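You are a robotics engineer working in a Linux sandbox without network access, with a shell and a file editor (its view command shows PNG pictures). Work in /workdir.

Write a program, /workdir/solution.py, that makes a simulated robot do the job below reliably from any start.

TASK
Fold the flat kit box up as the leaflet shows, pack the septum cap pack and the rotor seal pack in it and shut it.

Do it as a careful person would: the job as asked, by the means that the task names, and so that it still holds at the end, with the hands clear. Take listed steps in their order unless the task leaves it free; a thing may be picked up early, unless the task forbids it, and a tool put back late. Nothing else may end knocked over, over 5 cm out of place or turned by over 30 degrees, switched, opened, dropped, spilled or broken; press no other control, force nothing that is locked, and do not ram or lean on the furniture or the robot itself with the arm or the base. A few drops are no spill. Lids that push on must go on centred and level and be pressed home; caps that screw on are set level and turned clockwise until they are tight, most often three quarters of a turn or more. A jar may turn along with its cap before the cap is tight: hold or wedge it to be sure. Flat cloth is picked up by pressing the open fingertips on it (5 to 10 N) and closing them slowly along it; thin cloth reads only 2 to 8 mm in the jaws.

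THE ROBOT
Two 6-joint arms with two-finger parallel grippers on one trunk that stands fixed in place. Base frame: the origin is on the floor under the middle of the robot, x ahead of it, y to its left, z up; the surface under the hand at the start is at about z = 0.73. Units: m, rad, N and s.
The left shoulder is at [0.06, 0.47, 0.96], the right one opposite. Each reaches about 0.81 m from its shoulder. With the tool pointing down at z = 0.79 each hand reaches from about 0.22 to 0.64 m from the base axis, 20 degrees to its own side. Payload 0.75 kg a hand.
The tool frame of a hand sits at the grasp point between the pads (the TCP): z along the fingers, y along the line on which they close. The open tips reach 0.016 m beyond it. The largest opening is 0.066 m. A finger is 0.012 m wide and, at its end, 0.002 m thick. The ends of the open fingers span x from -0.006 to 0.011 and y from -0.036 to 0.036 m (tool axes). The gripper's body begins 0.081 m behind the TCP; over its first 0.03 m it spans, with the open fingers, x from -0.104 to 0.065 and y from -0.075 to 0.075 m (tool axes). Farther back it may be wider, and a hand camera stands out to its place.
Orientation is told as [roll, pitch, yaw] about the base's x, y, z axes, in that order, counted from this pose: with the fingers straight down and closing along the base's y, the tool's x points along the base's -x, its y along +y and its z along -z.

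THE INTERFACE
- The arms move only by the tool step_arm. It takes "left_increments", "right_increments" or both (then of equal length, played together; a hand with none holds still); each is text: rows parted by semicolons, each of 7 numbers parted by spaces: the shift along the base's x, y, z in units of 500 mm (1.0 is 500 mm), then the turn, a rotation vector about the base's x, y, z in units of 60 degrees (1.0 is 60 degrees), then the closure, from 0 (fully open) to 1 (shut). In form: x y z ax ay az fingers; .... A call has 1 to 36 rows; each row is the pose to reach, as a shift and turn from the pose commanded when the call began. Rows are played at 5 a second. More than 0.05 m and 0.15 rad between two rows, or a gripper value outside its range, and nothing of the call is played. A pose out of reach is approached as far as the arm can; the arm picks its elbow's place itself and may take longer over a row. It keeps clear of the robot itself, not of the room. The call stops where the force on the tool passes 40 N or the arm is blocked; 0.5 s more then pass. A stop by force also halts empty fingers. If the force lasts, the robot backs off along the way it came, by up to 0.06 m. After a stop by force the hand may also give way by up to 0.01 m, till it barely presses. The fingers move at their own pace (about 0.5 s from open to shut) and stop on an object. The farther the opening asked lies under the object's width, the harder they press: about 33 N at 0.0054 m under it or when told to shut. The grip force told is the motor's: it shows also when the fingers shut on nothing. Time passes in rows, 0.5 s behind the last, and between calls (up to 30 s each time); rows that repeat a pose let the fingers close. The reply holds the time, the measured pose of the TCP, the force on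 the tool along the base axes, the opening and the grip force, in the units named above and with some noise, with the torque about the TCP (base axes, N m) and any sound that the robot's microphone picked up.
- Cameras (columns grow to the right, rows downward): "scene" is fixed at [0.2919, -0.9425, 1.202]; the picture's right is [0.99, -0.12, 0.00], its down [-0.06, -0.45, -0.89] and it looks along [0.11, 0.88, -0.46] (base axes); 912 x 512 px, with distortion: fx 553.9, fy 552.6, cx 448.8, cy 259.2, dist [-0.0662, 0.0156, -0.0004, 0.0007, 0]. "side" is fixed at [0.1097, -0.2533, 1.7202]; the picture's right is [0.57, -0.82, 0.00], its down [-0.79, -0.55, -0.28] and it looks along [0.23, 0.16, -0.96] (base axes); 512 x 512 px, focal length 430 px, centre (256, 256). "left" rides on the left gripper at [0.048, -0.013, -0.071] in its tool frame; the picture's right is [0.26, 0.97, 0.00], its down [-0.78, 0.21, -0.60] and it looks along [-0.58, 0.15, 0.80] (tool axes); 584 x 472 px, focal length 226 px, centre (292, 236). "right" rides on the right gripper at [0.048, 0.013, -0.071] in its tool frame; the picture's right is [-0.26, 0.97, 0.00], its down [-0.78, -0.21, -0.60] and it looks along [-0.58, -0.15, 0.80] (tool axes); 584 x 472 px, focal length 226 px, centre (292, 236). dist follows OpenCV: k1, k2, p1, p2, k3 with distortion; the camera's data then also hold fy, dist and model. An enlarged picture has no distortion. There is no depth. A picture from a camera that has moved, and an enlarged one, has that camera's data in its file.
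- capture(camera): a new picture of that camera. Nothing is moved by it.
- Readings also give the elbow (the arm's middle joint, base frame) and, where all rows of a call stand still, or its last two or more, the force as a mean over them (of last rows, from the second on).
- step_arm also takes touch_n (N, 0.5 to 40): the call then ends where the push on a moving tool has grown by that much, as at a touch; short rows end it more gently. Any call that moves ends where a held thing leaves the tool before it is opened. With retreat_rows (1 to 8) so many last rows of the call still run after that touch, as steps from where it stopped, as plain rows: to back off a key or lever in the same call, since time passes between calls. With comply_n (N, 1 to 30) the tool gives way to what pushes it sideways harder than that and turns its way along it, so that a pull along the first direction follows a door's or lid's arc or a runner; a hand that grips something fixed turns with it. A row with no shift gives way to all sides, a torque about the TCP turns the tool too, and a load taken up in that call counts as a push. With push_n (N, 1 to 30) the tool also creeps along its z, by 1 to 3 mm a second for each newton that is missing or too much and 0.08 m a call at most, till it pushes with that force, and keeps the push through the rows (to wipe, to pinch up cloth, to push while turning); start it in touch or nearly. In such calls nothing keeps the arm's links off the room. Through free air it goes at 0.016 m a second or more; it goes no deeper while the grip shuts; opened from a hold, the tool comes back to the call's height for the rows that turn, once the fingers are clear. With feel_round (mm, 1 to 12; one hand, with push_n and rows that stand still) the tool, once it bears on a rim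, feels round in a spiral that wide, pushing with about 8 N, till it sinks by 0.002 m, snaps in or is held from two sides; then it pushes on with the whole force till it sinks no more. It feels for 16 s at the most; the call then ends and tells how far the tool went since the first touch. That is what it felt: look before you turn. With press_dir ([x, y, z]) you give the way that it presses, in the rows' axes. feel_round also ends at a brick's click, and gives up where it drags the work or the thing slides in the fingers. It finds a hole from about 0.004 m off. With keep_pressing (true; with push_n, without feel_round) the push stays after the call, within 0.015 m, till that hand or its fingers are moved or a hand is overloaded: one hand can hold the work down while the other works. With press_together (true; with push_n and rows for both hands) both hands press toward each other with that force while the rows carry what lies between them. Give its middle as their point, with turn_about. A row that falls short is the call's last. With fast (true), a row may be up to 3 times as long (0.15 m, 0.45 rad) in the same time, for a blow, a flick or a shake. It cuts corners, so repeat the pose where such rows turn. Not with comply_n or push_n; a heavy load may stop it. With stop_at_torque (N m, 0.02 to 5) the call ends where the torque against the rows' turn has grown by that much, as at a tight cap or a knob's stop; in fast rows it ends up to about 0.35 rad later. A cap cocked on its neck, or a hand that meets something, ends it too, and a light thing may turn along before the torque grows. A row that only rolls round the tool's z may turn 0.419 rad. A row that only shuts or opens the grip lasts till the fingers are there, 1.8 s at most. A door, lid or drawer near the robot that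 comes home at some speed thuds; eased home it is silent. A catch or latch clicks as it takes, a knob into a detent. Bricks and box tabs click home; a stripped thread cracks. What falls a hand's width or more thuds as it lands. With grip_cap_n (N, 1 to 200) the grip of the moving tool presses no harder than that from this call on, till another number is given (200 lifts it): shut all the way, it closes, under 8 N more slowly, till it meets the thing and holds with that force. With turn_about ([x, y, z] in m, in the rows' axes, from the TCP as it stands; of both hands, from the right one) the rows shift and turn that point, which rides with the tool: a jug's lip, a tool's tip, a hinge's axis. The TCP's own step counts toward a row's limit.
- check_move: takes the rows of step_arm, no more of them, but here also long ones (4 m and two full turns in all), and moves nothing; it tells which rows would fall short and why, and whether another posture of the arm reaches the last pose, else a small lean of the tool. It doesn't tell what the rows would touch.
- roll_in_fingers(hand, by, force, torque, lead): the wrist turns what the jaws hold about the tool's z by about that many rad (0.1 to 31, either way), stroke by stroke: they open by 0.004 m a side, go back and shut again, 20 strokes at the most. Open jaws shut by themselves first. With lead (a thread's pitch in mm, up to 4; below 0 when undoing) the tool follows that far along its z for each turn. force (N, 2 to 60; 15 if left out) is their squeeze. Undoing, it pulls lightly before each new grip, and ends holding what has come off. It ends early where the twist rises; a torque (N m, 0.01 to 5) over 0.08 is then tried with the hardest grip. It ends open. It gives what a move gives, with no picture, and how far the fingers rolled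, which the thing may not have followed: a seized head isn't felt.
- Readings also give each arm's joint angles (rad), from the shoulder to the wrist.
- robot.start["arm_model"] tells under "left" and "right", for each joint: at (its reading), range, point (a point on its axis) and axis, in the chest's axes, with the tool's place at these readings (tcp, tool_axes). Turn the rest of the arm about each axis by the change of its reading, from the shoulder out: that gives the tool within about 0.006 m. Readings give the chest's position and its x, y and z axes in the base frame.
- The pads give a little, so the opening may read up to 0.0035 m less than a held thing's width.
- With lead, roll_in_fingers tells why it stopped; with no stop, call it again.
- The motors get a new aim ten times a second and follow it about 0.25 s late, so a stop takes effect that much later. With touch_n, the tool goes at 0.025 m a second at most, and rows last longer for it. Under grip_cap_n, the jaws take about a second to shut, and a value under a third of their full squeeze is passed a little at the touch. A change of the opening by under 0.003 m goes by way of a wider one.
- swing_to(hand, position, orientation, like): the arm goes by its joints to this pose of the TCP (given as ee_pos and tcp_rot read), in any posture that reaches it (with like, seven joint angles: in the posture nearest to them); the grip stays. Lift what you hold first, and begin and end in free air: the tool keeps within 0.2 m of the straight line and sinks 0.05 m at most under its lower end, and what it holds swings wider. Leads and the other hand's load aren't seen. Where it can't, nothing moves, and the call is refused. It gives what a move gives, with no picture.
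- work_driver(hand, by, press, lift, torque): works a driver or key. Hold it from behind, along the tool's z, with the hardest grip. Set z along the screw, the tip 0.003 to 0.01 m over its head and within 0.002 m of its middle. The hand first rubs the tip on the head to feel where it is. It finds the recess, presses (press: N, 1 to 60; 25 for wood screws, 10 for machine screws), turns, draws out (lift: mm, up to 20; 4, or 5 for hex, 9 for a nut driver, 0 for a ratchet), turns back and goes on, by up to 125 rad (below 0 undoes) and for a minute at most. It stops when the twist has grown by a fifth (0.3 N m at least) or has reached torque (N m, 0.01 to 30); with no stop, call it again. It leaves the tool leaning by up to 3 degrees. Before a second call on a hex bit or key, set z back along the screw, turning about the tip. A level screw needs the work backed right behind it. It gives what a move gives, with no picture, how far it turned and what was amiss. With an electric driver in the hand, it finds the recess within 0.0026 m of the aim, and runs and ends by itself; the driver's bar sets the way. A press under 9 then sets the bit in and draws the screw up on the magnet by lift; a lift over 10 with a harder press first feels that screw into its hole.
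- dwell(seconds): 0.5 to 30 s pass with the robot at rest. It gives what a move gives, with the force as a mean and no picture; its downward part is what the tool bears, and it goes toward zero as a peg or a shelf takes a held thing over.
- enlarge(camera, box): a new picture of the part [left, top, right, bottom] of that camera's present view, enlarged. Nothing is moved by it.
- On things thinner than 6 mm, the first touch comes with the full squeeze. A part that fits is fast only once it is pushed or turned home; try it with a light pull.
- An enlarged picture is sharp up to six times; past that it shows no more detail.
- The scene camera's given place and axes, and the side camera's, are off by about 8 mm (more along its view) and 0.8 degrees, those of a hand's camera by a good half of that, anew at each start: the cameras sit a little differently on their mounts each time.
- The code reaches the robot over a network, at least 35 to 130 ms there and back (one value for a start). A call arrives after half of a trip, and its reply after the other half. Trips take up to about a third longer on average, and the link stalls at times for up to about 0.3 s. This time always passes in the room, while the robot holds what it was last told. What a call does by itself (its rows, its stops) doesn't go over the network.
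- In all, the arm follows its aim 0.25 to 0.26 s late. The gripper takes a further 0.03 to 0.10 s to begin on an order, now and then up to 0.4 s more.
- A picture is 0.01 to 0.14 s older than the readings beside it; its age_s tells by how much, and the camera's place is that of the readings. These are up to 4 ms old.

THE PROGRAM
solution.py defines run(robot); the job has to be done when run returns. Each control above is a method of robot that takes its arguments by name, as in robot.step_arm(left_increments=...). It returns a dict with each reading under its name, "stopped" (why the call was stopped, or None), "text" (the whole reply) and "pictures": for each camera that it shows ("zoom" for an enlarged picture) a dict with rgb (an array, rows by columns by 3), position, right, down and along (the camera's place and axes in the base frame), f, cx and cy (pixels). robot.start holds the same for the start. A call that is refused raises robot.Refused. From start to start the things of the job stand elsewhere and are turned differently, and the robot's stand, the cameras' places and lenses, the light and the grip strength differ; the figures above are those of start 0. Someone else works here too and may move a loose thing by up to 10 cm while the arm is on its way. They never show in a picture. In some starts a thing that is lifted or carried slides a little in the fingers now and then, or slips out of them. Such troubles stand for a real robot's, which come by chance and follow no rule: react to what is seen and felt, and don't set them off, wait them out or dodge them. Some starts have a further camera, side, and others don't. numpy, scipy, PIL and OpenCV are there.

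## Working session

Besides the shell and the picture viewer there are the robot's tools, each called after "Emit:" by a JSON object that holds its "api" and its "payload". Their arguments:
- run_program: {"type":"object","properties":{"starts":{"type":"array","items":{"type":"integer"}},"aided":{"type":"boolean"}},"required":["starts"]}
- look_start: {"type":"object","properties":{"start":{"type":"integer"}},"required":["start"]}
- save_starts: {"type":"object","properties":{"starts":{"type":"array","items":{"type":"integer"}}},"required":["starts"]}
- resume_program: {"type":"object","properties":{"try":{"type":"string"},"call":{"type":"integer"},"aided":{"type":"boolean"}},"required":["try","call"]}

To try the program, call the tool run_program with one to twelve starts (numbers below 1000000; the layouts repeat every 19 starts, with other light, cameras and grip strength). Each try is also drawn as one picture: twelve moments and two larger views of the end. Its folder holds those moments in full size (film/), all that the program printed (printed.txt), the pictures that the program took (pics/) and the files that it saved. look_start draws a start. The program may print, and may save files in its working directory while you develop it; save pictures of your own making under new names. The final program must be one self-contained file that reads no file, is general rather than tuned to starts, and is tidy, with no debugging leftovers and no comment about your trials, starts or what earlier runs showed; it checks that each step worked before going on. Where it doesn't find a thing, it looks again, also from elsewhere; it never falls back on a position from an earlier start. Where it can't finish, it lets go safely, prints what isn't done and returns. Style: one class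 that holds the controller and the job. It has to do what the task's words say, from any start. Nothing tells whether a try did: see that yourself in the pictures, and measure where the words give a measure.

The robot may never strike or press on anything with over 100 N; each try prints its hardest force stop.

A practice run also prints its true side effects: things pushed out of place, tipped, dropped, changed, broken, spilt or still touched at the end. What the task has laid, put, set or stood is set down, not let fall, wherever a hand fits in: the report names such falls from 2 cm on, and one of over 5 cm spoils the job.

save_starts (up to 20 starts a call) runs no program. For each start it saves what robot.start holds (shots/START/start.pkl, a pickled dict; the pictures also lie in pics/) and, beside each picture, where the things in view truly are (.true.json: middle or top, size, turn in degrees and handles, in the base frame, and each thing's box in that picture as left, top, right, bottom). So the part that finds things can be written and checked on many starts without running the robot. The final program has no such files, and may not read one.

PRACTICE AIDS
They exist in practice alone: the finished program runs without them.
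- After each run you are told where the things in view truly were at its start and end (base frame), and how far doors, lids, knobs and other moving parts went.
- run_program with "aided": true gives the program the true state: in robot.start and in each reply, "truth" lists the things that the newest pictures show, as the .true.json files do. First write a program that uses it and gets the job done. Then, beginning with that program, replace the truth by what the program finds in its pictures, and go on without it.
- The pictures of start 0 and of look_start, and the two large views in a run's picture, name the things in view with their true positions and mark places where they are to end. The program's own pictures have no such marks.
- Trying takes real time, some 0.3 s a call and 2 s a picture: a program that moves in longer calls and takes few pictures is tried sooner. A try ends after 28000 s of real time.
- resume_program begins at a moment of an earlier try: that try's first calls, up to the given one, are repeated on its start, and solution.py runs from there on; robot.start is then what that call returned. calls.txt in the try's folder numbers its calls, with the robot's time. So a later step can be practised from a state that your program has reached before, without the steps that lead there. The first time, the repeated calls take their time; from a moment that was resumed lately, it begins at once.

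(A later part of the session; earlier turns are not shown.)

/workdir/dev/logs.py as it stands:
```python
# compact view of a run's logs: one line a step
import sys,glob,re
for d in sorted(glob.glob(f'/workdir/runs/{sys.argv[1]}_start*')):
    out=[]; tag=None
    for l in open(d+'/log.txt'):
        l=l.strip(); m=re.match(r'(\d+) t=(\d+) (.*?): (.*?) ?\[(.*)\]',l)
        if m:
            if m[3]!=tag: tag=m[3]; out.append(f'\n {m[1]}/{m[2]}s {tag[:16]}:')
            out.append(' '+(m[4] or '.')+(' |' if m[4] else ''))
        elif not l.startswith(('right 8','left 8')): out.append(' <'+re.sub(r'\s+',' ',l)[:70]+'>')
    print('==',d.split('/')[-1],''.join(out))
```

Emit:
{"api": "run_program", "payload": {"starts": [1,3,10,18,14,6], "aided": true}}

```text
start 1: the program ran to its end; ended at 841 s after 494 calls; force stops 1, the hardest at 40 N; side effects: none; picture: runs/060_start1/film.png
truly, at the start (base frame, m): flat kit box middle [0.268, -0.072, 0.731], turned -156.0 degrees; septum cap pack middle [0.282, 0.207, 0.742], turned -74.0 degrees; flat kit box inside top [0.269, -0.073, 0.733], turned -156.0 degrees; rotor seal pack middle [0.413, 0.157, 0.741], turned -144.0 degrees; flat kit box left side middle [0.365, -0.03, 0.731], turned to -0.0 degrees (shut 90.0, open 0.0); flat kit box left back ear middle [0.403, -0.117, 0.731], turned to 0.0 degrees (shut 90.0, open 0.0); flat kit box back wall middle [0.307, -0.16, 0.731], turned to -0.0 degrees (shut 90.0, open 0.0); flat kit box left front ear middle [0.326, 0.06, 0.731], turned to -0.0 degrees (shut 90.0, open 0.0); flat kit box front wall middle [0.23, 0.016, 0.731], turned to -0.0 degrees (shut 90.0, open 0.0); flat kit box left lid wing middle [0.431, -0.207, 0.731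], turned to 0.0 degrees (shut 90.0, open 0.0); flat kit box wall top middle [0.219, 0.041, 0.731], turned to -0.0 degrees (shut 90.0, open 0.0); flat kit box lid middle [0.343, -0.243, 0.731], turned to 0.0 degrees (shut 90.0, open 0.0); flat kit box right side middle [0.172, -0.114, 0.731], turned to 0.0 degrees (shut 90.0, open 0.0); flat kit box right back ear middle [0.21, -0.201, 0.731], turned to 0.0 degrees (shut 90.0, open 0.0); flat kit box inner wall middle [0.208, 0.066, 0.731], turned to 0.0 degrees (shut 90.0, open 0.0); flat kit box right front ear middle [0.133, -0.025, 0.731], turned to -0.0 degrees (shut 90.0, open 0.0)
truly, at the end (base frame, m): flat kit box middle [0.423, 0.103, 0.732], turned 173.0 degrees; septum cap pack middle [0.579, 0.179, 0.742], turned 0.0 degrees; flat kit box inside top [0.423, 0.102, 0.733], turned 173.0 degrees; rotor seal pack middle [0.479, 0.197, 0.741], turned -15.0 degrees; flat kit box lid flap middle [0.396, -0.129, 0.816], turned to 65.5 degrees (shut 90.0, open 0.0); flat kit box wall top middle [0.431, 0.172, 0.78], turned to 90.6 degrees (shut 90.0, open 0.0); flat kit box front wall middle [0.431, 0.175, 0.756], turned to 89.4 degrees (shut 90.0, open 0.0); flat kit box inner wall middle [0.43, 0.168, 0.756], turned to 88.6 degrees (shut 90.0, open 0.0); flat kit box right side middle [0.342, 0.113, 0.756], turned to 89.5 degrees (shut 90.0, open 0.0); flat kit box right lid wing middle [0.327, -0.058, 0.781], turned to 90.1 degrees (shut 90.0, open 0.0); flat kit box lid middle [0.403, -0.073, 0.764], turned to 29.1 degrees (shut 90.0, open 0.0); leaflet middle [0.61, -0.239, 0.863], turned -103.0 degrees; flat kit box left lid wing middle [0.478, -0.076, 0.781], turned to 94.8 degrees (shut 90.0, open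 0.0); flat kit box right back ear middle [0.361, 0.043, 0.756], turned to 91.6 degrees (shut 90.0, open 0.0); flat kit box left side middle [0.504, 0.094, 0.756], turned to 89.6 degrees (shut 90.0, open 0.0); flat kit box left back ear middle [0.469, 0.03, 0.756], turned to 90.4 degrees (shut 90.0, open 0.0)
truly, parts that move: flat kit box left side turns from 90 (shut) to 0 (open) degrees: -0 at the start, -0 to 161.4 on the way, 89.6 at the end; flat kit box left back ear turns from 90 (shut) to 0 (open) degrees: 0 at the start, -78.9 to 170.7 on the way, 90.4 at the end; flat kit box back wall turns from 90 (shut) to 0 (open) degrees: -0 at the start, -0.9 to 9 on the way, -0.2 at the end; flat kit box left front ear turns from 90 (shut) to 0 (open) degrees: -0 at the start, -78.9 to 171.2 on the way, 89.6 at the end; flat kit box front wall turns from 90 (shut) to 0 (open) degrees: -0 at the start, -0.3 to 90.7 on the way, 89.4 at the end; flat kit box left lid wing turns from 90 (shut) to 0 (open) degrees: 0 at the start, -0.2 to 172 on the way, 94.8 at the end; flat kit box wall top turns from 90 (shut) to 0 (open) degrees: -0 at the start, -0.2 to 91.9 on the way, 90.6 at the end; flat kit box lid turns from 90 (shut) to 0 (open) degrees: 0 at the start, -0.4 to 68 on the way, 29.1 at the end

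start 3: the program ran to its end; ended at 1000 s after 530 calls; force stops 1, the hardest at 40 N; side effects: none; picture: runs/060_start3/film.png
truly, at the start (base frame, m): flat kit box middle [0.435, -0.11, 0.731], turned -158.0 degrees; septum cap pack middle [0.421, 0.172, 0.742], turned -133.0 degrees; flat kit box inside top [0.436, -0.112, 0.733], turned -158.0 degrees; rotor seal pack middle [0.609, 0.12, 0.741], turned -55.0 degrees; flat kit box inner wall middle [0.379, 0.029, 0.731], turned to 0.0 degrees (shut 90.0, open 0.0); flat kit box right side middle [0.338, -0.15, 0.731], turned to -0.0 degrees (shut 90.0, open 0.0); flat kit box wall top middle [0.389, 0.004, 0.731], turned to -0.0 degrees (shut 90.0, open 0.0); flat kit box right front ear middle [0.301, -0.059, 0.731], turned to -0.0 degrees (shut 90.0, open 0.0); flat kit box right back ear middle [0.374, -0.238, 0.731], turned to 0.0 degrees (shut 90.0, open 0.0); flat kit box left front ear middle [0.497, 0.02, 0.731], turned to -0.0 degrees (shut 90.0, open 0.0); flat kit box front wall middle [0.399, -0.021, 0.731], turned to -0.0 degrees (shut 90.0, open 0.0); flat kit box back wall middle [0.471, -0.199, 0.731], turned to -0.0 degrees (shut 90.0, open 0.0); flat kit box right lid wing middle [0.419, -0.321, 0.731], turned to 0.0 degrees (shut 90.0, open 0.0); flat kit box lid middle [0.506, -0.283, 0.731], turned to -0.0 degrees (shut 90.0, open 0.0); flat kit box left side middle [0.533, -0.07, 0.731], turned to -0.0 degrees (shut 90.0, open 0.0); flat kit box left back ear middle [0.569, -0.158, 0.731], turned to 0.0 degrees (shut 90.0, open 0.0)
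truly, at the end (base frame, m): flat kit box middle [0.392, 0.049, 0.731], turned -180.0 degrees; septum cap pack middle [0.541, 0.211, 0.754], turned 118.0 degrees; flat kit box inside top [0.392, 0.047, 0.733], turned -180.0 degrees; rotor seal pack middle [0.609, 0.12, 0.741], turned -55.0 degrees; flat kit box lid flap middle [0.393, -0.119, 0.888], turned to 68.9 degrees (shut 90.0, open 0.0); flat kit box right lid wing middle [0.316, -0.083, 0.827], turned to 89.7 degrees (shut 90.0, open 0.0); flat kit box lid middle [0.393, -0.097, 0.815], turned to 25.7 degrees (shut 90.0, open 0.0); flat kit box wall top middle [0.391, 0.117, 0.78], turned to 88.2 degrees (shut 90.0, open 0.0); flat kit box right front ear middle [0.339, 0.117, 0.756], turned to 89.6 degrees (shut 90.0, open 0.0); flat kit box front wall middle [0.391, 0.121, 0.756], turned to 89.4 degrees (shut 90.0, open 0.0); flat kit box inner wall middle [0.391, 0.113, 0.756], turned to 90.9 degrees (shut 90.0, open 0.0); flat kit box left lid wing middle [0.469, -0.082, 0.827], turned to 93.2 degrees (shut 90.0, open 0.0); flat kit box right side middle [0.31, 0.048, 0.756], turned to 89.3 degrees (shut 90.0, open 0.0); flat kit box back wall middle [0.392, -0.043, 0.745], turned to 33.5 degrees (shut 90.0, open 0.0); flat kit box right back ear middle [0.337, -0.021, 0.756], turned to 88.5 degrees (shut 90.0, open 0.0); flat kit box left side middle [0.473, 0.049, 0.756], turned to 89.8 degrees (shut 90.0, open 0.0)
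truly, parts that move: flat kit box inner wall turns from 90 (shut) to 0 (open) degrees: 0 at the start, 0 to 129.8 on the way, 90.9 at the end; flat kit box right side turns from 90 (shut) to 0 (open) degrees: -0 at the start, -0 to 160.9 on the way, 89.3 at the end; flat kit box wall top turns from 90 (shut) to 0 (open) degrees: -0 at the start, -0.1 to 89.6 on the way, 88.2 at the end; flat kit box right front ear turns from 90 (shut) to 0 (open) degrees: -0 at the start, -78.4 to 172 on the way, 89.6 at the end; flat kit box right back ear turns from 90 (shut) to 0 (open) degrees: 0 at the start, -78.4 to 166.2 on the way, 88.5 at the end; flat kit box left front ear turns from 90 (shut) to 0 (open) degrees: -0 at the start, -78.9 to 171 on the way, 89.6 at the end; flat kit box front wall turns from 90 (shut) to 0 (open) degrees: -0 at the start, -0.2 to 90.8 on the way, 89.4 at the end; flat kit box back wall turns from 90 (shut) to 0 (open) degrees: -0 at the start, -0.9 to 81.8 on the way, 33.5 at the end

start 10: the program ran to its end; ended at 908 s after 541 calls; force stops 2, the hardest at 40 N; side effects: none; picture: runs/060_start10/film.png
truly, at the start (base frame, m): flat kit box middle [0.459, -0.098, 0.731], turned -159.0 degrees; septum cap pack middle [0.424, 0.173, 0.742], turned -160.0 degrees; flat kit box inside top [0.46, -0.1, 0.733], turned -159.0 degrees; rotor seal pack middle [0.634, 0.172, 0.741], turned -68.0 degrees; flat kit box right side middle [0.361, -0.136, 0.731], turned to -0.0 degrees (shut 90.0, open 0.0); flat kit box right front ear middle [0.326, -0.045, 0.731], turned to -0.0 degrees (shut 90.0, open 0.0); flat kit box right back ear middle [0.395, -0.225, 0.731], turned to 0.0 degrees (shut 90.0,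 open 0.0); flat kit box front wall middle [0.425, -0.009, 0.731], turned to -0.0 degrees (shut 90.0, open 0.0); flat kit box wall top middle [0.415, 0.016, 0.731], turned to -0.0 degrees (shut 90.0, open 0.0); flat kit box back wall middle [0.494, -0.188, 0.731], turned to -0.0 degrees (shut 90.0, open 0.0); flat kit box inner wall middle [0.405, 0.042, 0.731], turned to 0.0 degrees (shut 90.0, open 0.0); flat kit box right lid wing middle [0.439, -0.309, 0.731], turned to 0.0 degrees (shut 90.0, open 0.0); flat kit box lid middle [0.526, -0.272, 0.731], turned to -0.0 degrees (shut 90.0, open 0.0); flat kit box left side middle [0.558, -0.06, 0.731], turned to -0.0 degrees (shut 90.0, open 0.0); flat kit box left front ear middle [0.523, 0.03, 0.731], turned to -0.0 degrees (shut 90.0, open 0.0); flat kit box left back ear middle [0.592, -0.149, 0.731], turned to 0.0 degrees (shut 90.0, open 0.0)
truly, at the end (base frame, m): flat kit box middle [0.409, 0.081, 0.732], turned 177.0 degrees; septum cap pack middle [0.479, 0.196, 0.742], turned 87.0 degrees; flat kit box inside top [0.409, 0.079, 0.733], turned 177.0 degrees; rotor seal pack middle [0.634, 0.172, 0.741], turned -68.0 degrees; flat kit box lid flap middle [0.397, -0.148, 0.818], turned to 75.2 degrees (shut 90.0, open 0.0); flat kit box wall top middle [0.412, 0.149, 0.78], turned to 90.0 degrees (shut 90.0, open 0.0); flat kit box front wall middle [0.413, 0.153, 0.756], turned to 89.4 degrees (shut 90.0, open 0.0); flat kit box inner wall middle [0.412, 0.145, 0.756], turned to 89.1 degrees (shut 90.0, open 0.0); flat kit box right lid wing middle [0.323, -0.085, 0.782], turned to 89.5 degrees (shut 90.0, open 0.0); flat kit box left front ear middle [0.464, 0.146, 0.755], turned to 89.6 degrees (shut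 90.0, open 0.0); flat kit box lid middle [0.399, -0.096, 0.765], turned to 30.6 degrees (shut 90.0, open 0.0); flat kit box right side middle [0.327, 0.085, 0.756], turned to 89.7 degrees (shut 90.0, open 0.0); flat kit box left lid wing middle [0.475, -0.094, 0.782], turned to 95.1 degrees (shut 90.0, open 0.0); flat kit box left side middle [0.49, 0.076, 0.756], turned to 90.5 degrees (shut 90.0, open 0.0); flat kit box right back ear middle [0.351, 0.016, 0.756], turned to 91.2 degrees (shut 90.0, open 0.0); flat kit box back wall middle [0.404, -0.015, 0.732], turned to -0.2 degrees (shut 90.0, open 0.0)
truly, parts that move: flat kit box right side turns from 90 (shut) to 0 (open) degrees: -0 at the start, -0 to 160.8 on the way, 89.7 at the end; flat kit box right front ear turns from 90 (shut) to 0 (open) degrees: -0 at the start, -77.5 to 171.3 on the way, 89.6 at the end; flat kit box right back ear turns from 90 (shut) to 0 (open) degrees: 0 at the start, -77.5 to 171.8 on the way, 91.2 at the end; flat kit box front wall turns from 90 (shut) to 0 (open) degrees: -0 at the start, -0.3 to 90.7 on the way, 89.4 at the end; flat kit box wall top turns from 90 (shut) to 0 (open) degrees: -0 at the start, -0.8 to 91.8 on the way, 90 at the end; flat kit box back wall turns from 90 (shut) to 0 (open) degrees: -0 at the start, -0.9 to 9.6 on the way, -0.2 at the end; flat kit box inner wall turns from 90 (shut) to 0 (open) degrees: 0 at the start, -0.1 to 133 on the way, 89.1 at the end; flat kit box right lid wing turns from 90 (shut) to 0 (open) degrees: 0 at the start, 0 to 172 on the way, 89.5 at the end

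start 18: the program ran to its end; ended at 969 s after 518 calls; force stops 1, the hardest at 40 N; side effects: none; picture: runs/060_start18/film.png
truly, at the start (base frame, m): flat kit box middle [0.43, -0.132, 0.731], turned -155.0 degrees; septum cap pack middle [0.432, 0.195, 0.742], turned -142.0 degrees; flat kit box inside top [0.43, -0.133, 0.733], turned -155.0 degrees; rotor seal pack middle [0.567, 0.091, 0.741], turned -169.0 degrees; flat kit box right front ear middle [0.293, -0.088, 0.731], turned to -0.0 degrees (shut 90.0, open 0.0); flat kit box right side middle [0.334, -0.176, 0.731], turned to -0.0 degrees (shut 90.0, open 0.0); flat kit box front wall middle [0.389, -0.045, 0.731], turned to -0.0 degrees (shut 90.0, open 0.0); flat kit box wall top middle [0.378, -0.02, 0.731], turned to -0.0 degrees (shut 90.0, open 0.0); flat kit box inner wall middle [0.367, 0.005, 0.731], turned to 0.0 degrees (shut 90.0, open 0.0); flat kit box right back ear middle [0.374, -0.262, 0.731], turned to 0.0 degrees (shut 90.0, open 0.0); flat kit box back wall middle [0.47, -0.219, 0.731], turned to -0.0 degrees (shut 90.0, open 0.0); flat kit box left front ear middle [0.485, 0.001, 0.731], turned to -0.0 degrees (shut 90.0, open 0.0); flat kit box left side middle [0.526, -0.087, 0.731], turned to -0.0 degrees (shut 90.0, open 0.0); flat kit box left back ear middle [0.565, -0.174, 0.731], turned to 0.0 degrees (shut 90.0, open 0.0); flat kit box right lid wing middle [0.423, -0.343, 0.731], turned to 0.0 degrees (shut 90.0, open 0.0); flat kit box lid middle [0.508, -0.301, 0.731], turned to -0.0 degrees (shut 90.0, open 0.0)
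truly, at the end (base frame, m): flat kit box middle [0.395, 0.042, 0.731], turned 178.0 degrees; flat kit box inside top [0.395, 0.04, 0.733], turned 178.0 degrees; flat kit box wall top middle [0.398, 0.11, 0.78], turned to 88.3 degrees (shut 90.0, open 0.0); flat kit box front wall middle [0.398, 0.113, 0.756], turned to 89.4 degrees (shut 90.0, open 0.0); flat kit box inner wall middle [0.398, 0.106, 0.756], turned to 90.9 degrees (shut 90.0, open 0.0); flat kit box lid flap middle [0.398, 0.102, 0.759], turned to 86.8 degrees (shut 90.0, open 0.0); flat kit box right side middle [0.314, 0.045, 0.756], turned to 89.3 degrees (shut 90.0, open 0.0); flat kit box right lid wing middle [0.318, 0.04, 0.761], turned to 89.7 degrees (shut 90.0, open 0.0); flat kit box lid middle [0.395, 0.035, 0.779], turned to 92.8 degrees (shut 90.0, open 0.0); flat kit box right back ear middle [0.338, -0.025, 0.756], turned to 89.5 degrees (shut 90.0, open 0.0); flat kit box back wall middle [0.393, -0.031, 0.756], turned to 87.4 degrees (shut 90.0, open 0.0); flat kit box left side middle [0.477, 0.039, 0.756], turned to 90.2 degrees (shut 90.0, open 0.0)
truly, parts that move: flat kit box right front ear turns from 90 (shut) to 0 (open) degrees: -0 at the start, -77.5 to 171.1 on the way, 89.6 at the end; flat kit box right side turns from 90 (shut) to 0 (open) degrees: -0 at the start, -0 to 160.7 on the way, 89.3 at the end; flat kit box front wall turns from 90 (shut) to 0 (open) degrees: -0 at the start, -0.3 to 90.7 on the way, 89.4 at the end; flat kit box wall top turns from 90 (shut) to 0 (open) degrees: -0 at the start, -1 to 90.6 on the way, 88.3 at the end; flat kit box inner wall turns from 90 (shut) to 0 (open) degrees: 0 at the start, 0 to 131.2 on the way, 90.9 at the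 end; flat kit box right back ear turns from 90 (shut) to 0 (open) degrees: 0 at the start, -77.4 to 170 on the way, 89.5 at the end; flat kit box back wall turns from 90 (shut) to 0 (open) degrees: -0 at the start, -0.9 to 90.5 on the way, 87.4 at the end; flat kit box left front ear turns from 90 (shut) to 0 (open) degrees: -0 at the start, -78.9 to 168.3 on the way, 89.6 at the end

start 14: the program ran to its end; ended at 984 s after 513 calls; force stops 1, the hardest at 40 N; side effects: none; picture: runs/060_start14/film.png
truly, at the start (base frame, m): flat kit box middle [0.41, -0.068, 0.731], turned -149.0 degrees; septum cap pack middle [0.336, 0.181, 0.742], turned -97.0 degrees; flat kit box inside top [0.411, -0.069, 0.733], turned -149.0 degrees; rotor seal pack middle [0.566, 0.088, 0.741], turned 160.0 degrees; flat kit box inner wall middle [0.333, 0.061, 0.731], turned to 0.0 degrees (shut 90.0, open 0.0); flat kit box right side middle [0.32, -0.122, 0.731], turned to -0.0 degrees (shut 90.0, open 0.0); flat kit box left front ear middle [0.45, 0.07, 0.731], turned to -0.0 degrees (shut 90.0, open 0.0); flat kit box wall top middle [0.347, 0.038, 0.731], turned to -0.0 degrees (shut 90.0, open 0.0); flat kit box right back ear middle [0.37, -0.204, 0.731], turned to 0.0 degrees (shut 90.0, open 0.0); flat kit box front wall middle [0.361, 0.014, 0.731], turned to -0.0 degrees (shut 90.0, open 0.0); flat kit box right front ear middle [0.27, -0.039, 0.731], turned to -0.0 degrees (shut 90.0, open 0.0); flat kit box back wall middle [0.46, -0.149, 0.731], turned to -0.0 degrees (shut 90.0, open 0.0); flat kit box right lid wing middle [0.427, -0.279, 0.731], turned to 0.0 degrees (shut 90.0, open 0.0); flat kit box left side middle [0.501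, -0.013, 0.731], turned to -0.0 degrees (shut 90.0, open 0.0); flat kit box lid middle [0.507, -0.227, 0.731], turned to -0.0 degrees (shut 90.0, open 0.0); flat kit box left back ear middle [0.55, -0.094, 0.731], turned to 0.0 degrees (shut 90.0, open 0.0)
truly, at the end (base frame, m): flat kit box middle [0.4, 0.076, 0.731], turned -179.0 degrees; septum cap pack middle [0.433, 0.072, 0.745], turned -90.0 degrees; flat kit box inside top [0.4, 0.074, 0.733], turned -179.0 degrees; rotor seal pack middle [0.367, 0.073, 0.744], turned -89.0 degrees; flat kit box wall top middle [0.398, 0.145, 0.779], turned to 90.9 degrees (shut 90.0, open 0.0); flat kit box front wall middle [0.398, 0.148, 0.756], turned to 89.4 degrees (shut 90.0, open 0.0); flat kit box right side middle [0.318, 0.074, 0.756], turned to 89.6 degrees (shut 90.0, open 0.0); flat kit box lid flap middle [0.401, 0.018, 0.9], turned to 78.3 degrees (shut 90.0, open 0.0); flat kit box lid middle [0.402, -0.013, 0.835], turned to 49.2 degrees (shut 90.0, open 0.0); flat kit box right lid wing middle [0.324, 0.003, 0.834], turned to 89.4 degrees (shut 90.0, open 0.0); flat kit box left side middle [0.481, 0.078, 0.756], turned to 89.6 degrees (shut 90.0, open 0.0); flat kit box left lid wing middle [0.477, 0.007, 0.834], turned to 95.5 degrees (shut 90.0, open 0.0); flat kit box right back ear middle [0.347, 0.006, 0.756], turned to 88.0 degrees (shut 90.0, open 0.0); flat kit box back wall middle [0.402, -0.011, 0.75], turned to 51.3 degrees (shut 90.0, open 0.0); flat kit box left back ear middle [0.456, 0.009, 0.756], turned to 89.0 degrees (shut 90.0, open 0.0)
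truly, parts that move: flat kit box inner wall turns from 90 (shut) to 0 (open) degrees: 0 at the start, 0 to 130.4 on the way, 88.2 at the end; flat kit box right side turns from 90 (shut) to 0 (open) degrees: -0 at the start, -0 to 161.3 on the way, 89.6 at the end; flat kit box left front ear turns from 90 (shut) to 0 (open) degrees: -0 at the start, -78.9 to 167.9 on the way, 89.6 at the end; flat kit box wall top turns from 90 (shut) to 0 (open) degrees: -0 at the start, -0.4 to 92.4 on the way, 90.9 at the end; flat kit box right back ear turns from 90 (shut) to 0 (open) degrees: 0 at the start, -78.9 to 170.9 on the way, 88 at the end; flat kit box front wall turns from 90 (shut) to 0 (open) degrees: -0 at the start, -0.2 to 90.7 on the way, 89.4 at the end; flat kit box right front ear turns from 90 (shut) to 0 (open) degrees: -0 at the start, -78.8 to 170.9 on the way, 89.6 at the end; flat kit box back wall turns from 90 (shut) to 0 (open) degrees: -0 at the start, -0.8 to 90.5 on the way, 51.3 at the end

start 6: the program ran to its end; ended at 954 s after 531 calls; force stops 5, the hardest at 50 N; side effects: none; picture: runs/060_start6/film.png
truly, at the start (base frame, m): flat kit box middle [0.45, -0.219, 0.731], turned -172.0 degrees; septum cap pack middle [0.371, 0.101, 0.742], turned 8.0 degrees; flat kit box inside top [0.45, -0.221, 0.733], turned -172.0 degrees; rotor seal pack middle [0.567, 0.024, 0.741], turned 174.0 degrees; flat kit box back wall middle [0.463, -0.314, 0.731], turned to -0.0 degrees (shut 90.0, open 0.0); flat kit box lid middle [0.476, -0.403, 0.731], turned to -0.0 degrees (shut 90.0, open 0.0); flat kit box right back ear middle [0.359, -0.328, 0.731], turned to 0.0 degrees (shut 90.0, open 0.0); flat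 kit box left back ear middle [0.568, -0.298, 0.731], turned to 0.0 degrees (shut 90.0, open 0.0); flat kit box right lid wing middle [0.382, -0.42, 0.731], turned to 0.0 degrees (shut 90.0, open 0.0); flat kit box left lid wing middle [0.571, -0.393, 0.731], turned to 0.0 degrees (shut 90.0, open 0.0); flat kit box right side middle [0.345, -0.234, 0.731], turned to -0.0 degrees (shut 90.0, open 0.0); flat kit box left side middle [0.554, -0.204, 0.731], turned to -0.0 degrees (shut 90.0, open 0.0); flat kit box inner wall middle [0.429, -0.07, 0.731], turned to 0.0 degrees (shut 90.0, open 0.0); flat kit box lid flap middle [0.488, -0.489, 0.731], turned to 0.0 degrees (shut 90.0, open 0.0); leaflet middle [0.734, -0.268, 0.863], turned -75.0 degrees; flat kit box front wall middle [0.436, -0.124, 0.731], turned to -0.0 degrees (shut 90.0, open 0.0)
truly, at the end (base frame, m): flat kit box middle [0.392, 0.055, 0.731], turned -178.0 degrees; flat kit box inside top [0.392, 0.053, 0.733], turned -178.0 degrees; flat kit box wall top middle [0.39, 0.124, 0.78], turned to 88.3 degrees (shut 90.0, open 0.0); flat kit box front wall middle [0.39, 0.127, 0.756], turned to 89.4 degrees (shut 90.0, open 0.0); flat kit box inner wall middle [0.39, 0.12, 0.756], turned to 90.8 degrees (shut 90.0, open 0.0); flat kit box lid flap middle [0.39, 0.115, 0.759], turned to 86.8 degrees (shut 90.0, open 0.0); flat kit box lid middle [0.392, 0.048, 0.779], turned to 92.8 degrees (shut 90.0, open 0.0); flat kit box right lid wing middle [0.315, 0.049, 0.761], turned to 90.0 degrees (shut 90.0, open 0.0); flat kit box right side middle [0.31, 0.053, 0.756], turned to 89.3 degrees (shut 90.0, open 0.0); flat kit box left side middle [0.474, 0.057, 0.756], turned to 89.5 degrees (shut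 90.0, open 0.0); flat kit box right back ear middle [0.339, -0.015, 0.756], turned to 89.4 degrees (shut 90.0, open 0.0); flat kit box back wall middle [0.394, -0.018, 0.756], turned to 87.4 degrees (shut 90.0, open 0.0); leaflet middle [0.734, -0.268, 0.863], turned -75.0 degrees
truly, parts that move: flat kit box back wall turns from 90 (shut) to 0 (open) degrees: -0 at the start, -0.9 to 90.5 on the way, 87.4 at the end; flat kit box lid turns from 90 (shut) to 0 (open) degrees: -0 at the start, -0.2 to 93 on the way, 92.8 at the end; flat kit box right back ear turns from 90 (shut) to 0 (open) degrees: 0 at the start, -78.9 to 170 on the way, 89.4 at the end; flat kit box left back ear turns from 90 (shut) to 0 (open) degrees: 0 at the start, -78.9 to 171.1 on the way, 89.4 at the end; flat kit box right lid wing turns from 90 (shut) to 0 (open) degrees: 0 at the start, 0 to 172 on the way, 90 at the end; flat kit box left lid wing turns from 90 (shut) to 0 (open) degrees: 0 at the start, 0 to 172 on the way, 94.5 at the end; flat kit box right side turns from 90 (shut) to 0 (open) degrees: -0 at the start, -0 to 161.4 on the way, 89.3 at the end; flat kit box left side turns from 90 (shut) to 0 (open) degrees: -0 at the start, -0 to 161.6 on the way, 89.5 at the end
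```

```bash
cd /workdir; python dev/logs.py 060 | cut -c1-1800
```

```text
== 060_start1 
 41/83s survey: .
 51/101s move the septum : .
 61/122s move the rotor s: .
 74/141s far side up: . fs=12 | . fs=84 ffe=-37 fbe=-37 | fs=92 ffe=-42 fbe=-42 |
 136/228s near side up: . fs=90 ns=18 | ns=84 nfe=-37 nbe=-37 | ns=90 nfe=-38 nbe=-38 |
 181/293s far back ear in: . fbe=91 |
 208/357s near back ear in: ns=86 nbe=92 |
 222/390s far front ear in: ffe=92 |
 235/422s near front ear i: nfe=91 |
 247/445s front: in=6 | top=6 in=33 | front=44 in=28 | <TEXT 279 heard: click, click> front=89 top=89 in=90 ffe=90 ns=89 nfe=90 |
 299/539s far wing up: . fw=14 | fw=95 |
 334/603s flap up: . flap=18 | flap=65 |
 371/670s near wing up: . nw=18 | nw=93 |
 406/726s raise the back w: top=91 back=9 lid=22 nw=90 | <FAIL row 15 (right hand): 40 N ( raise_back/sweep_lid> in=89 back=-0 lid=29 | <FAIL out of reach raise_back/bring_box/lead_box/leaning> . <FAIL out of reach raise_back/bring_box/lead_box/leaning> . <FAIL out of reach raise_back/bring_box/lead_box/leaning> . <FAIL out of reach raise_back/bring_box/lead_box/leaning> . <FAIL out of reach raise_back/bring_box/lead_box/leaning> . <NOT DONE raise the back wall>
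== 060_start10 
 41/77s survey: .
 52/107s move the septum : .
 64/124s far side up: . fs=16 | fs=83 ffe=-37 fbe=-37 | . fs=92 ffe=-42 fbe=-42 |
 124/214s near side up: . ns=18 | ns=84 nfe=-37 nbe=-37 | . ns=91 nfe=-40 nbe=-40 |
 183/298s far back ear in: . fs=87 fbe=88 | <FAIL row 13 (right hand): 40 N ( fold_ear/flatten_ear>
 217/372s near back ear in: ns=88 nbe=62 | ns=86 nbe=92 |
 241/421s far front ear in: ffe=92 |
 254/453s near front ear i: ns=88 nfe=92 |
 266/476s front: in=7 | fs=90 | top=2 in=39 | front=44 top=1 in=32 | <TEXT 314 heard: click, click> front=89 top=91 in=88 ffe=90 ns=90 nfe=90 |
 334/594s far wing up: . fw=16 | fw=95 |
 369/653s flap up: . flap=18 | flap=75 |
 406/720s near wing up: . nw=18 | . nw=94 |
 453/792s raise the back w: back=10 lid=23 nw=90 | <FAIL row 16 (right hand): 40 N ( raise_back/sweep_lid> back=-0 lid=31 | <FAIL out of reach raise_back/bring_box/lead_box/leaning> . <FAIL out of reach raise_back/bring_box/lead_box/leaning> . <FAIL out of reach raise_back/bring_box/lead_box/leaning> . <FAIL out of reach raise_back/bring_box/lead_box/leaning> . <FAIL out of reach raise_back/bring_box/lead_box/leaning> . <NOT DONE raise the back wall>
== 060_start14 
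 41/80s survey: .
 52/107s move the septum : .
 62/126s move the rotor s: .
 74/147s far side up: . fs=16 | . fs=84 ffe=-37 fbe=-37 | . fs=92 ffe=-42 fbe=-42 |
 147/261s near side up: . . ns=18 | ns=86 nfe=-39 nbe=-39 | ns=92 nfe=-41 nbe=-41 |
 202/345s far back ear in: fs=90 | fbe=90 | <TEXT 223 stopped in row 18 (right hand): the held thing left the tool;>
 229/412s near back ear in: ns=86 nbe=88 |
 243/444s far front ear in: fs=85 ffe=91 |
 256/478s near front ear i: nfe=92 | <FAIL row 11 (left hand): 40 N (t fold_front/crease>
 275/512s front: in=6 fs=88 | top=4 in=32 | front=44 in=29 | <TEXT 309 heard: click, click> front=89 top=90 in=90 ns=89 nfe=90 |
 330/617s far wing up: . . fw=13 | fw=96 |
 376/702s flap up: flap=18 | flap=70 |
 402/751s near wing up: . nw=19 | nw=95 |
 437/810s raise the back w: back=8 lid=24 nw=89 | back=36 lid=26 |
 459/862s pack the septum : .
 471/892s pack the rotor s: .
 488/933s shut the lid: top=91 in=88 back=63 lid=32 flap=78 | back=51 lid=49 | <NOT DONE shut the lid>
== 060_start18 
 41/78s survey: .
 49/94s move the septum : . .
 70/146s move the rotor s: .
 84/166s far side up: . fs=16 | fs=84 ffe=-38 fbe=-38 | . fs=92 ffe=-42 fbe=-42 |
 145/260s near side up: . ns=18 | ns=85 nfe=-38 nbe=-38 | ns=91 nfe=-40 nbe=-40 |
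 191/328s far back ear in: fs=90 | fs=87 fbe=86 | <FAIL row 14 (right hand): 40 N ( fold_ear/flatten_ear>
 225/403s near back ear in: ns=88 nbe=67 | ns=86 nbe=91 |
 249/453s far front ear in: fs=86 ffe=91 |
 260/469s near front ear i: fs=90 | ns=89 nfe=93 |
 287/531s front: in=7 | top=2 in=36 | front=45 in=31 | <TEXT 319 heard: click, click> front=89 top=89 in=90 nfe=90 |
 340/628s far wing up: . . fw=17 | fw=96 |
 386/712s flap up: flap=18 | flap=68 |
 412/760s near wing up: . nw=17 | . nw=94 |
 459/835s raise the back w: back=8 lid=24 nw=90 | back=37 lid=26 fbe=90 |
 481/887s pack the septum : .
 493/918s pack the rotor s: .
 510/957s shut the lid: back=87 lid=93 flap=87 | <ALL DONE>
== 060_start3 
 41/77s survey: .
 52/106s move the septum : .
 64/125s far side up: . fs=2 | fs=17 | fs=84 ffe=-37 fbe=-37 | . fs=92 ffe=-42 fbe=-42 |
 136/235s near side up: fs=90 | ns=2 | ns=18 | ns=85 nfe=-38 nbe=-38 | ns=92 nfe=-42 nbe=-42 |
 193/318s far back ear in: . fs=86 fbe=92 | <TEXT 214 stopped in row 15 (right hand): the held thing left the tool;>
 220/384s near back ear in: ns=88 nbe=88 |
 234/415s far front ear in: ffe=92 |
 247/448s near front ear i: nfe=93 | <FAIL row 11 (left hand): 40 N (t fold_front/crease>
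 266/481s front: in=8 fs=88 | top=3 in=32 | front=44 in=29 | . <TEXT 314 heard: click, click> front=89 top=88 in=91 fs=90 ffe=90 nfe=90 |
 335/604s far wing up: . fw=17 | fw=93 |
 369/669s flap up: flap=18 | flap=69 |
 395/717s near wing up: . nw=18 | . nw=94 |
 442/791s raise the back w: back=7 lid=24 nw=90 | top=90 back=34 lid=26 ns=89 |
 462/840s pack the septum : . . . . . . . <NOT DONE pack the septum cap pack>
== 060_start6 
 41/76s survey: .
 51/99s move the septum : .
 60/112s move the rotor s: . <FAIL row 2 (left hand): 41 N (th <lambda>/put_aside/carry> . . . <FAIL row 2 (left hand): 40 N (th fold_side/bring_box/slide_box/drag>
 112/208s far side up: . . <FAIL row 5 (right hand): 40 N (t fold_side/crease> . fs=17 | fs=83 ffe=-37 fbe=-37 | fs=92 ffe=-42 fbe=-42 |
 184/312s near side up: . ns=18 | ns=85 nfe=-38 nbe=-38 | ns=91 nfe=-41 nbe=-41 |
 230/377s far back ear in: fs=89 | fbe=93 |
 257/441s near back ear in: ns=87 nbe=91 | <FAIL row 4 (right hand): 50 N (t fold_ear/twist_ear/travel>
 273/464s far front ear in: . ffe=91 |
 300/527s near front ear i: nfe=92 |
 312/551s front: in=6 | top=5 in=37 | front=44 top=4 in=30 | <TEXT 345 heard: click, click> front=89 top=89 in=90 ffe=90 ns=89 nfe=90 |
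 364/646s far wing up: . fw=17 | fw=95 |
 399/711s flap up: flap=18 | flap=70 |
 424/757s near wing up: . <FAIL row 5 (right hand): 40 N (t fold_on_lid/crease> . nw=17 | nw=95 |
 475/836s raise the back w: back=6 lid=24 nw=90 | back=39 lid=27 |
 496/885s pack the septum : .
 506/904s pack the rotor s: .
 523/943s shut the lid: back=87 lid=93 flap=87 | <ALL DONE>
```

```bash
cd /workdir; f(){ sed 's/dR\[[^]]*\]//g' | cut -c1-190; }; echo == 1; grep -B5 -A2 "FAIL.*sweep_lid" runs/060_start1/trace.txt | f; echo == 10; grep -B3 -A2 "FAIL.*sweep_lid" runs/060_start10/trace.txt | f; echo == 18; grep -A22 "near wing up.*nw=94" runs/060_start18/trace.txt | tail -n +6 | f;  for s in 14 18; do echo == $s; grep -A17 "pack the rotor" runs/060_start$s/trace.txt | tail -n +2 | f; done
```

```text
== 1
401 raise_back/tip_lid_up r at[-76 -188 128] e[1 -1 -1]  F6 w35.8/36.0 g0 box[0 0 -1] lid=22
402 r at[ 0 -295 116] e[-1 0 0]  F13 w65.8/66.0 g0 box[0 0 -1] 
# 406 t=726 raise the back wall: top=91 back=9 lid=22 nw=90 [392.  49.  -0.]
407 sweep_lid/travel r at[-30 -261  48] e[5 -1 1]  F9 w29.8/30.0 g0 box[0 0 -1] 
408 raise_back/sweep_lid r at[-19 -153 120] e[0 0 0]  F2 w29.9/29.9 g0 box[13 19 -1] in=88 lid=68 flap=70
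#    FAIL row 15 (right hand):  40 N ( raise_back/sweep_lid
417 l at[ 0 155 116] e[0 -1 0]  F9 w65.6/66.0 g0 r at[ 0 -295 116] e[1 1 0]  F10 w66.1/66.0 g0 box[31 54 0] back=-0 lid=29 flap=66
# 421 t=751 raise the back wall: in=89 back=-0 lid=29 [423. 103.  -7.]
== 10
# 453 t=792 raise the back wall: back=10 lid=23 nw=90 [388.  43.  -0.]
454 sweep_lid/travel r at[-30 -260  51] e[2 1 1]  F9 w29.8/30.0 g0 box[0 0 -1] 
455 raise_back/sweep_lid r at[-15 -155 124] e[0 0 0]  F5 w30.9/30.9 g1 box[12 13 -1] lid=70 flap=79
#    FAIL row 16 (right hand):  40 N ( raise_back/sweep_lid
464 l at[ 0 155 116] e[0 -1 0]  F9 w65.9/66.0 g0 r at[ 0 -295 116] e[0 0 0]  F9 w66.1/66.0 g0 box[21 38 0] back=-0 lid=31 flap=75
# 468 t=817 raise the back wall: back=-0 lid=31 [409.  81.  -3.]
== 18
453 raise_back/tip_lid_up r at[-76 -133  98] e[1 4 4]  F17 w1.7/0.0 g33 box[2 -1 -1] back=8 lid=57 nw=90
454 raise_back/tip_lid_up r at[-76 -188 128] e[2 2 1]  F7 w35.8/36.0 g0 box[2 -2 -1] lid=24
455 r at[ 0 -295 116] e[-1 2 -1]  F14 w65.9/66.0 g0 box[2 -2 -1] 
# 459 t=835 raise the back wall: back=8 lid=24 nw=90 [390.  39.  -1.]
460 sweep_lid/travel r at[-30 -260  49] e[6 1 2]  F8 w29.7/30.0 g0 box[0 0 -1] 
462 raise_back/sweep_lid r at[-30 -45 78] e[0 -2 -2]  F12 w29.7/30.0 g0 box[3 2 0] back=88 lid=46 fbe=88
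463 raise_back r at[-30 -125  68] e[-5 -2 -2]  F4 w29.7/30.0 g0 box[3 2 -1] back=40 lid=28
464 raise_back r at[-30 -215  68] e[-4 0 -1]  F12 w29.7/30.0 g0 box[3 2 -1] 
465 r at[ 1 -295 116] e[-5 0 -3]  F7 w66.0/66.0 g0 box[3 2 -1] back=37
# 469 t=857 raise the back wall: back=37 lid=26 fbe=90 [393.  41.  -1.]
471 carry/travel l at[77 137 12] e[0 0 1]  F6 w66.2/66.0 g0 box[0 0 -1] 
472 pack/carry l at[77 137  6] e[-1 1 -2]  F12 w46.8/0.0 g16 box[0 0 -1] 
474 pack/carry l at[30 0 68] e[-1 2 -4]  F21 w46.8/0.0 g16 box[0 0 -1] 
475 pack/carry l at[30 0 8] e[2 -3 4]  F4 w46.8/0.0 g16 box[0 0 -1] 
476 pack/carry l at[30 0 80] e[1 -2 1]  F8 w56.6/57.0 g0 box[3 0 -1] 
477 l at[-1 155 116] e[2 1 0]  F15 w65.9/66.0 g0 r at[ 1 -295 116] e[-5 1 -1]  F8 w66.0/66.0 g0 box[3 0 -1] 
# 481 t=887 pack the septum cap pack:  [396.  42.  -1.]
482 carry/travel l at[177 140 12] e[-2 1 0]  F15 w65.9/66.0 g0 box[0 0 -1] 
== 14
472 hold/travel l at[34 62 64] e[4 -2 4]  F4 w29.9/30.0 g0 box[0 0 -1] 
473 brace/hold l at[34 62 55] e[1 -3 -2]  F20 w29.9/30.0 g0 box[0 1 -1] 
474 sweep_lid/travel r at[-30 -192  56] e[2 -1 1]  F8 w30.0/30.0 g0 box[0 1 -1] 
475 shut/sweep_lid r at[-30 -19 94] e[-2 -3 -2]  F11 w30.0/30.0 g0 box[0 1 0] back=90 lid=49 nbe=90
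476 shut l at[20 110 97] e[-6 1 -6]  F11 w29.9/30.0 g0 box[-8 40 -1] back=80 lid=44
477 shut r at[-30 -11 82] e[-2 1 1]  F12 w30.0/30.0 g0 box[-8 40 -1] back=86 lid=47
478 shut l at[20 56 81] e[5 8 -4]  F11 w30.1/30.0 g0 box[-6 40 -1] flap=114
479 shut l at[20 65 61] e[2 9 -8]  F4 w30.1/30.0 g0 r at[-30 -5 64] e[-1 5 14]  F20 w30.3/30.0 g1 box[-6 41 -1] back=90 lid=53 flap=122
480 shut l at[0 50 76] e[3 5 -5]  F11 w0.0/0.0 g24 box[-4 42 -1] lid=56 flap=147
481 shut l at[0 50 51] e[3 3 0]  F28 w0.0/0.0 g23 box[-3 41 -1] back=87 lid=64 flap=138
482 shut r at[-30 -41 128] e[-6 -3 -6]  F14 w29.9/30.0 g0 box[-3 41 -1] top=92 in=88 lid=38 flap=78 nbe=88
483 shut l at[0 60 75] e[-3 2 -5]  F13 w0.0/0.0 g24 box[-3 41 -1] back=63
484 l at[ 2 155 116] e[-3 2 -3]  F6 w65.9/66.0 g0 r at[ -2 -295 116] e[-6 -1 -5]  F10 w65.8/66.0 g0 box[-4 41 -1] lid=32
# 488 t=933 shut the lid: top=91 in=88 back=63 lid=32 flap=78 [396.  89.   3.]
489 hold/travel l at[34 62 64] e[-4 2 -4]  F5 w30.0/30.0 g0 box[0 0 -1] back=48
490 brace/hold l at[34 62 55] e[0 0 0]  F26 w30.3/30.0 g1 box[2 -2 -1] 
491 sweep_lid/travel r at[-30 -156  70] e[-6 0 -2]  F4 w29.8/30.0 g0 box[2 -2 -1] 
== 18
494 hold/travel l at[34 62 64] e[-2 3 -3]  F8 w29.6/30.0 g0 box[0 0 -1] 
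495 brace/hold l at[34 62 55] e[1 -2 1]  F22 w29.5/30.0 g0 box[0 0 -1] 
496 sweep_lid/travel r at[-30 -186  51] e[-1 1 -1]  F8 w29.8/30.0 g0 box[1 0 -1] 
497 shut/sweep_lid r at[-30 -19 94] e[1 -4 -2]  F9 w30.0/30.0 g0 box[1 -1 -1] back=90 lid=49
498 shut l at[20 110 100] e[-2 0 -1]  F13 w29.6/30.0 g0 box[0 1 -1] 
499 shut r at[-30 -11 82] e[2 -1 1]  F11 w29.9/30.0 g0 box[1 4 -1] lid=60 fbe=90
500 shut l at[20 56 81] e[5 3 2]  F13 w29.6/30.0 g0 box[2 2 -1] back=88 lid=65 flap=102
501 shut l at[20 65 61] e[1 2 0]  F5 w29.7/30.0 g0 r at[-30 -5 64] e[2 0 2]  F13 w29.9/30.0 g0 box[2 2 -1] back=90 lid=78 flap=97
502 shut l at[0 50 76] e[1 -2 1]  F11 w0.0/0.0 g26 box[3 2 -1] 
503 shut l at[0 50 51] e[2 -3 2]  F16 w0.0/0.0 g25 box[2 2 -1] back=87 lid=93 flap=87
504 shut r at[-30 -41 128] e[-3 -3 -6]  F14 w29.9/30.0 g0 box[2 2 -1] 
505 shut l at[0 60 75] e[-1 -1 0]  F14 w0.0/0.0 g25 box[2 2 -1] 
506 l at[-2 155 116] e[0 -1 1]  F7 w65.4/66.0 g0 r at[ 2 -295 116] e[-4 -5 -4]  F11 w65.7/66.0 g0 box[2 2 -1] 
# 510 t=957 shut the lid: back=87 lid=93 flap=87 [395.  42.  -2.]
# ALL DONE
```

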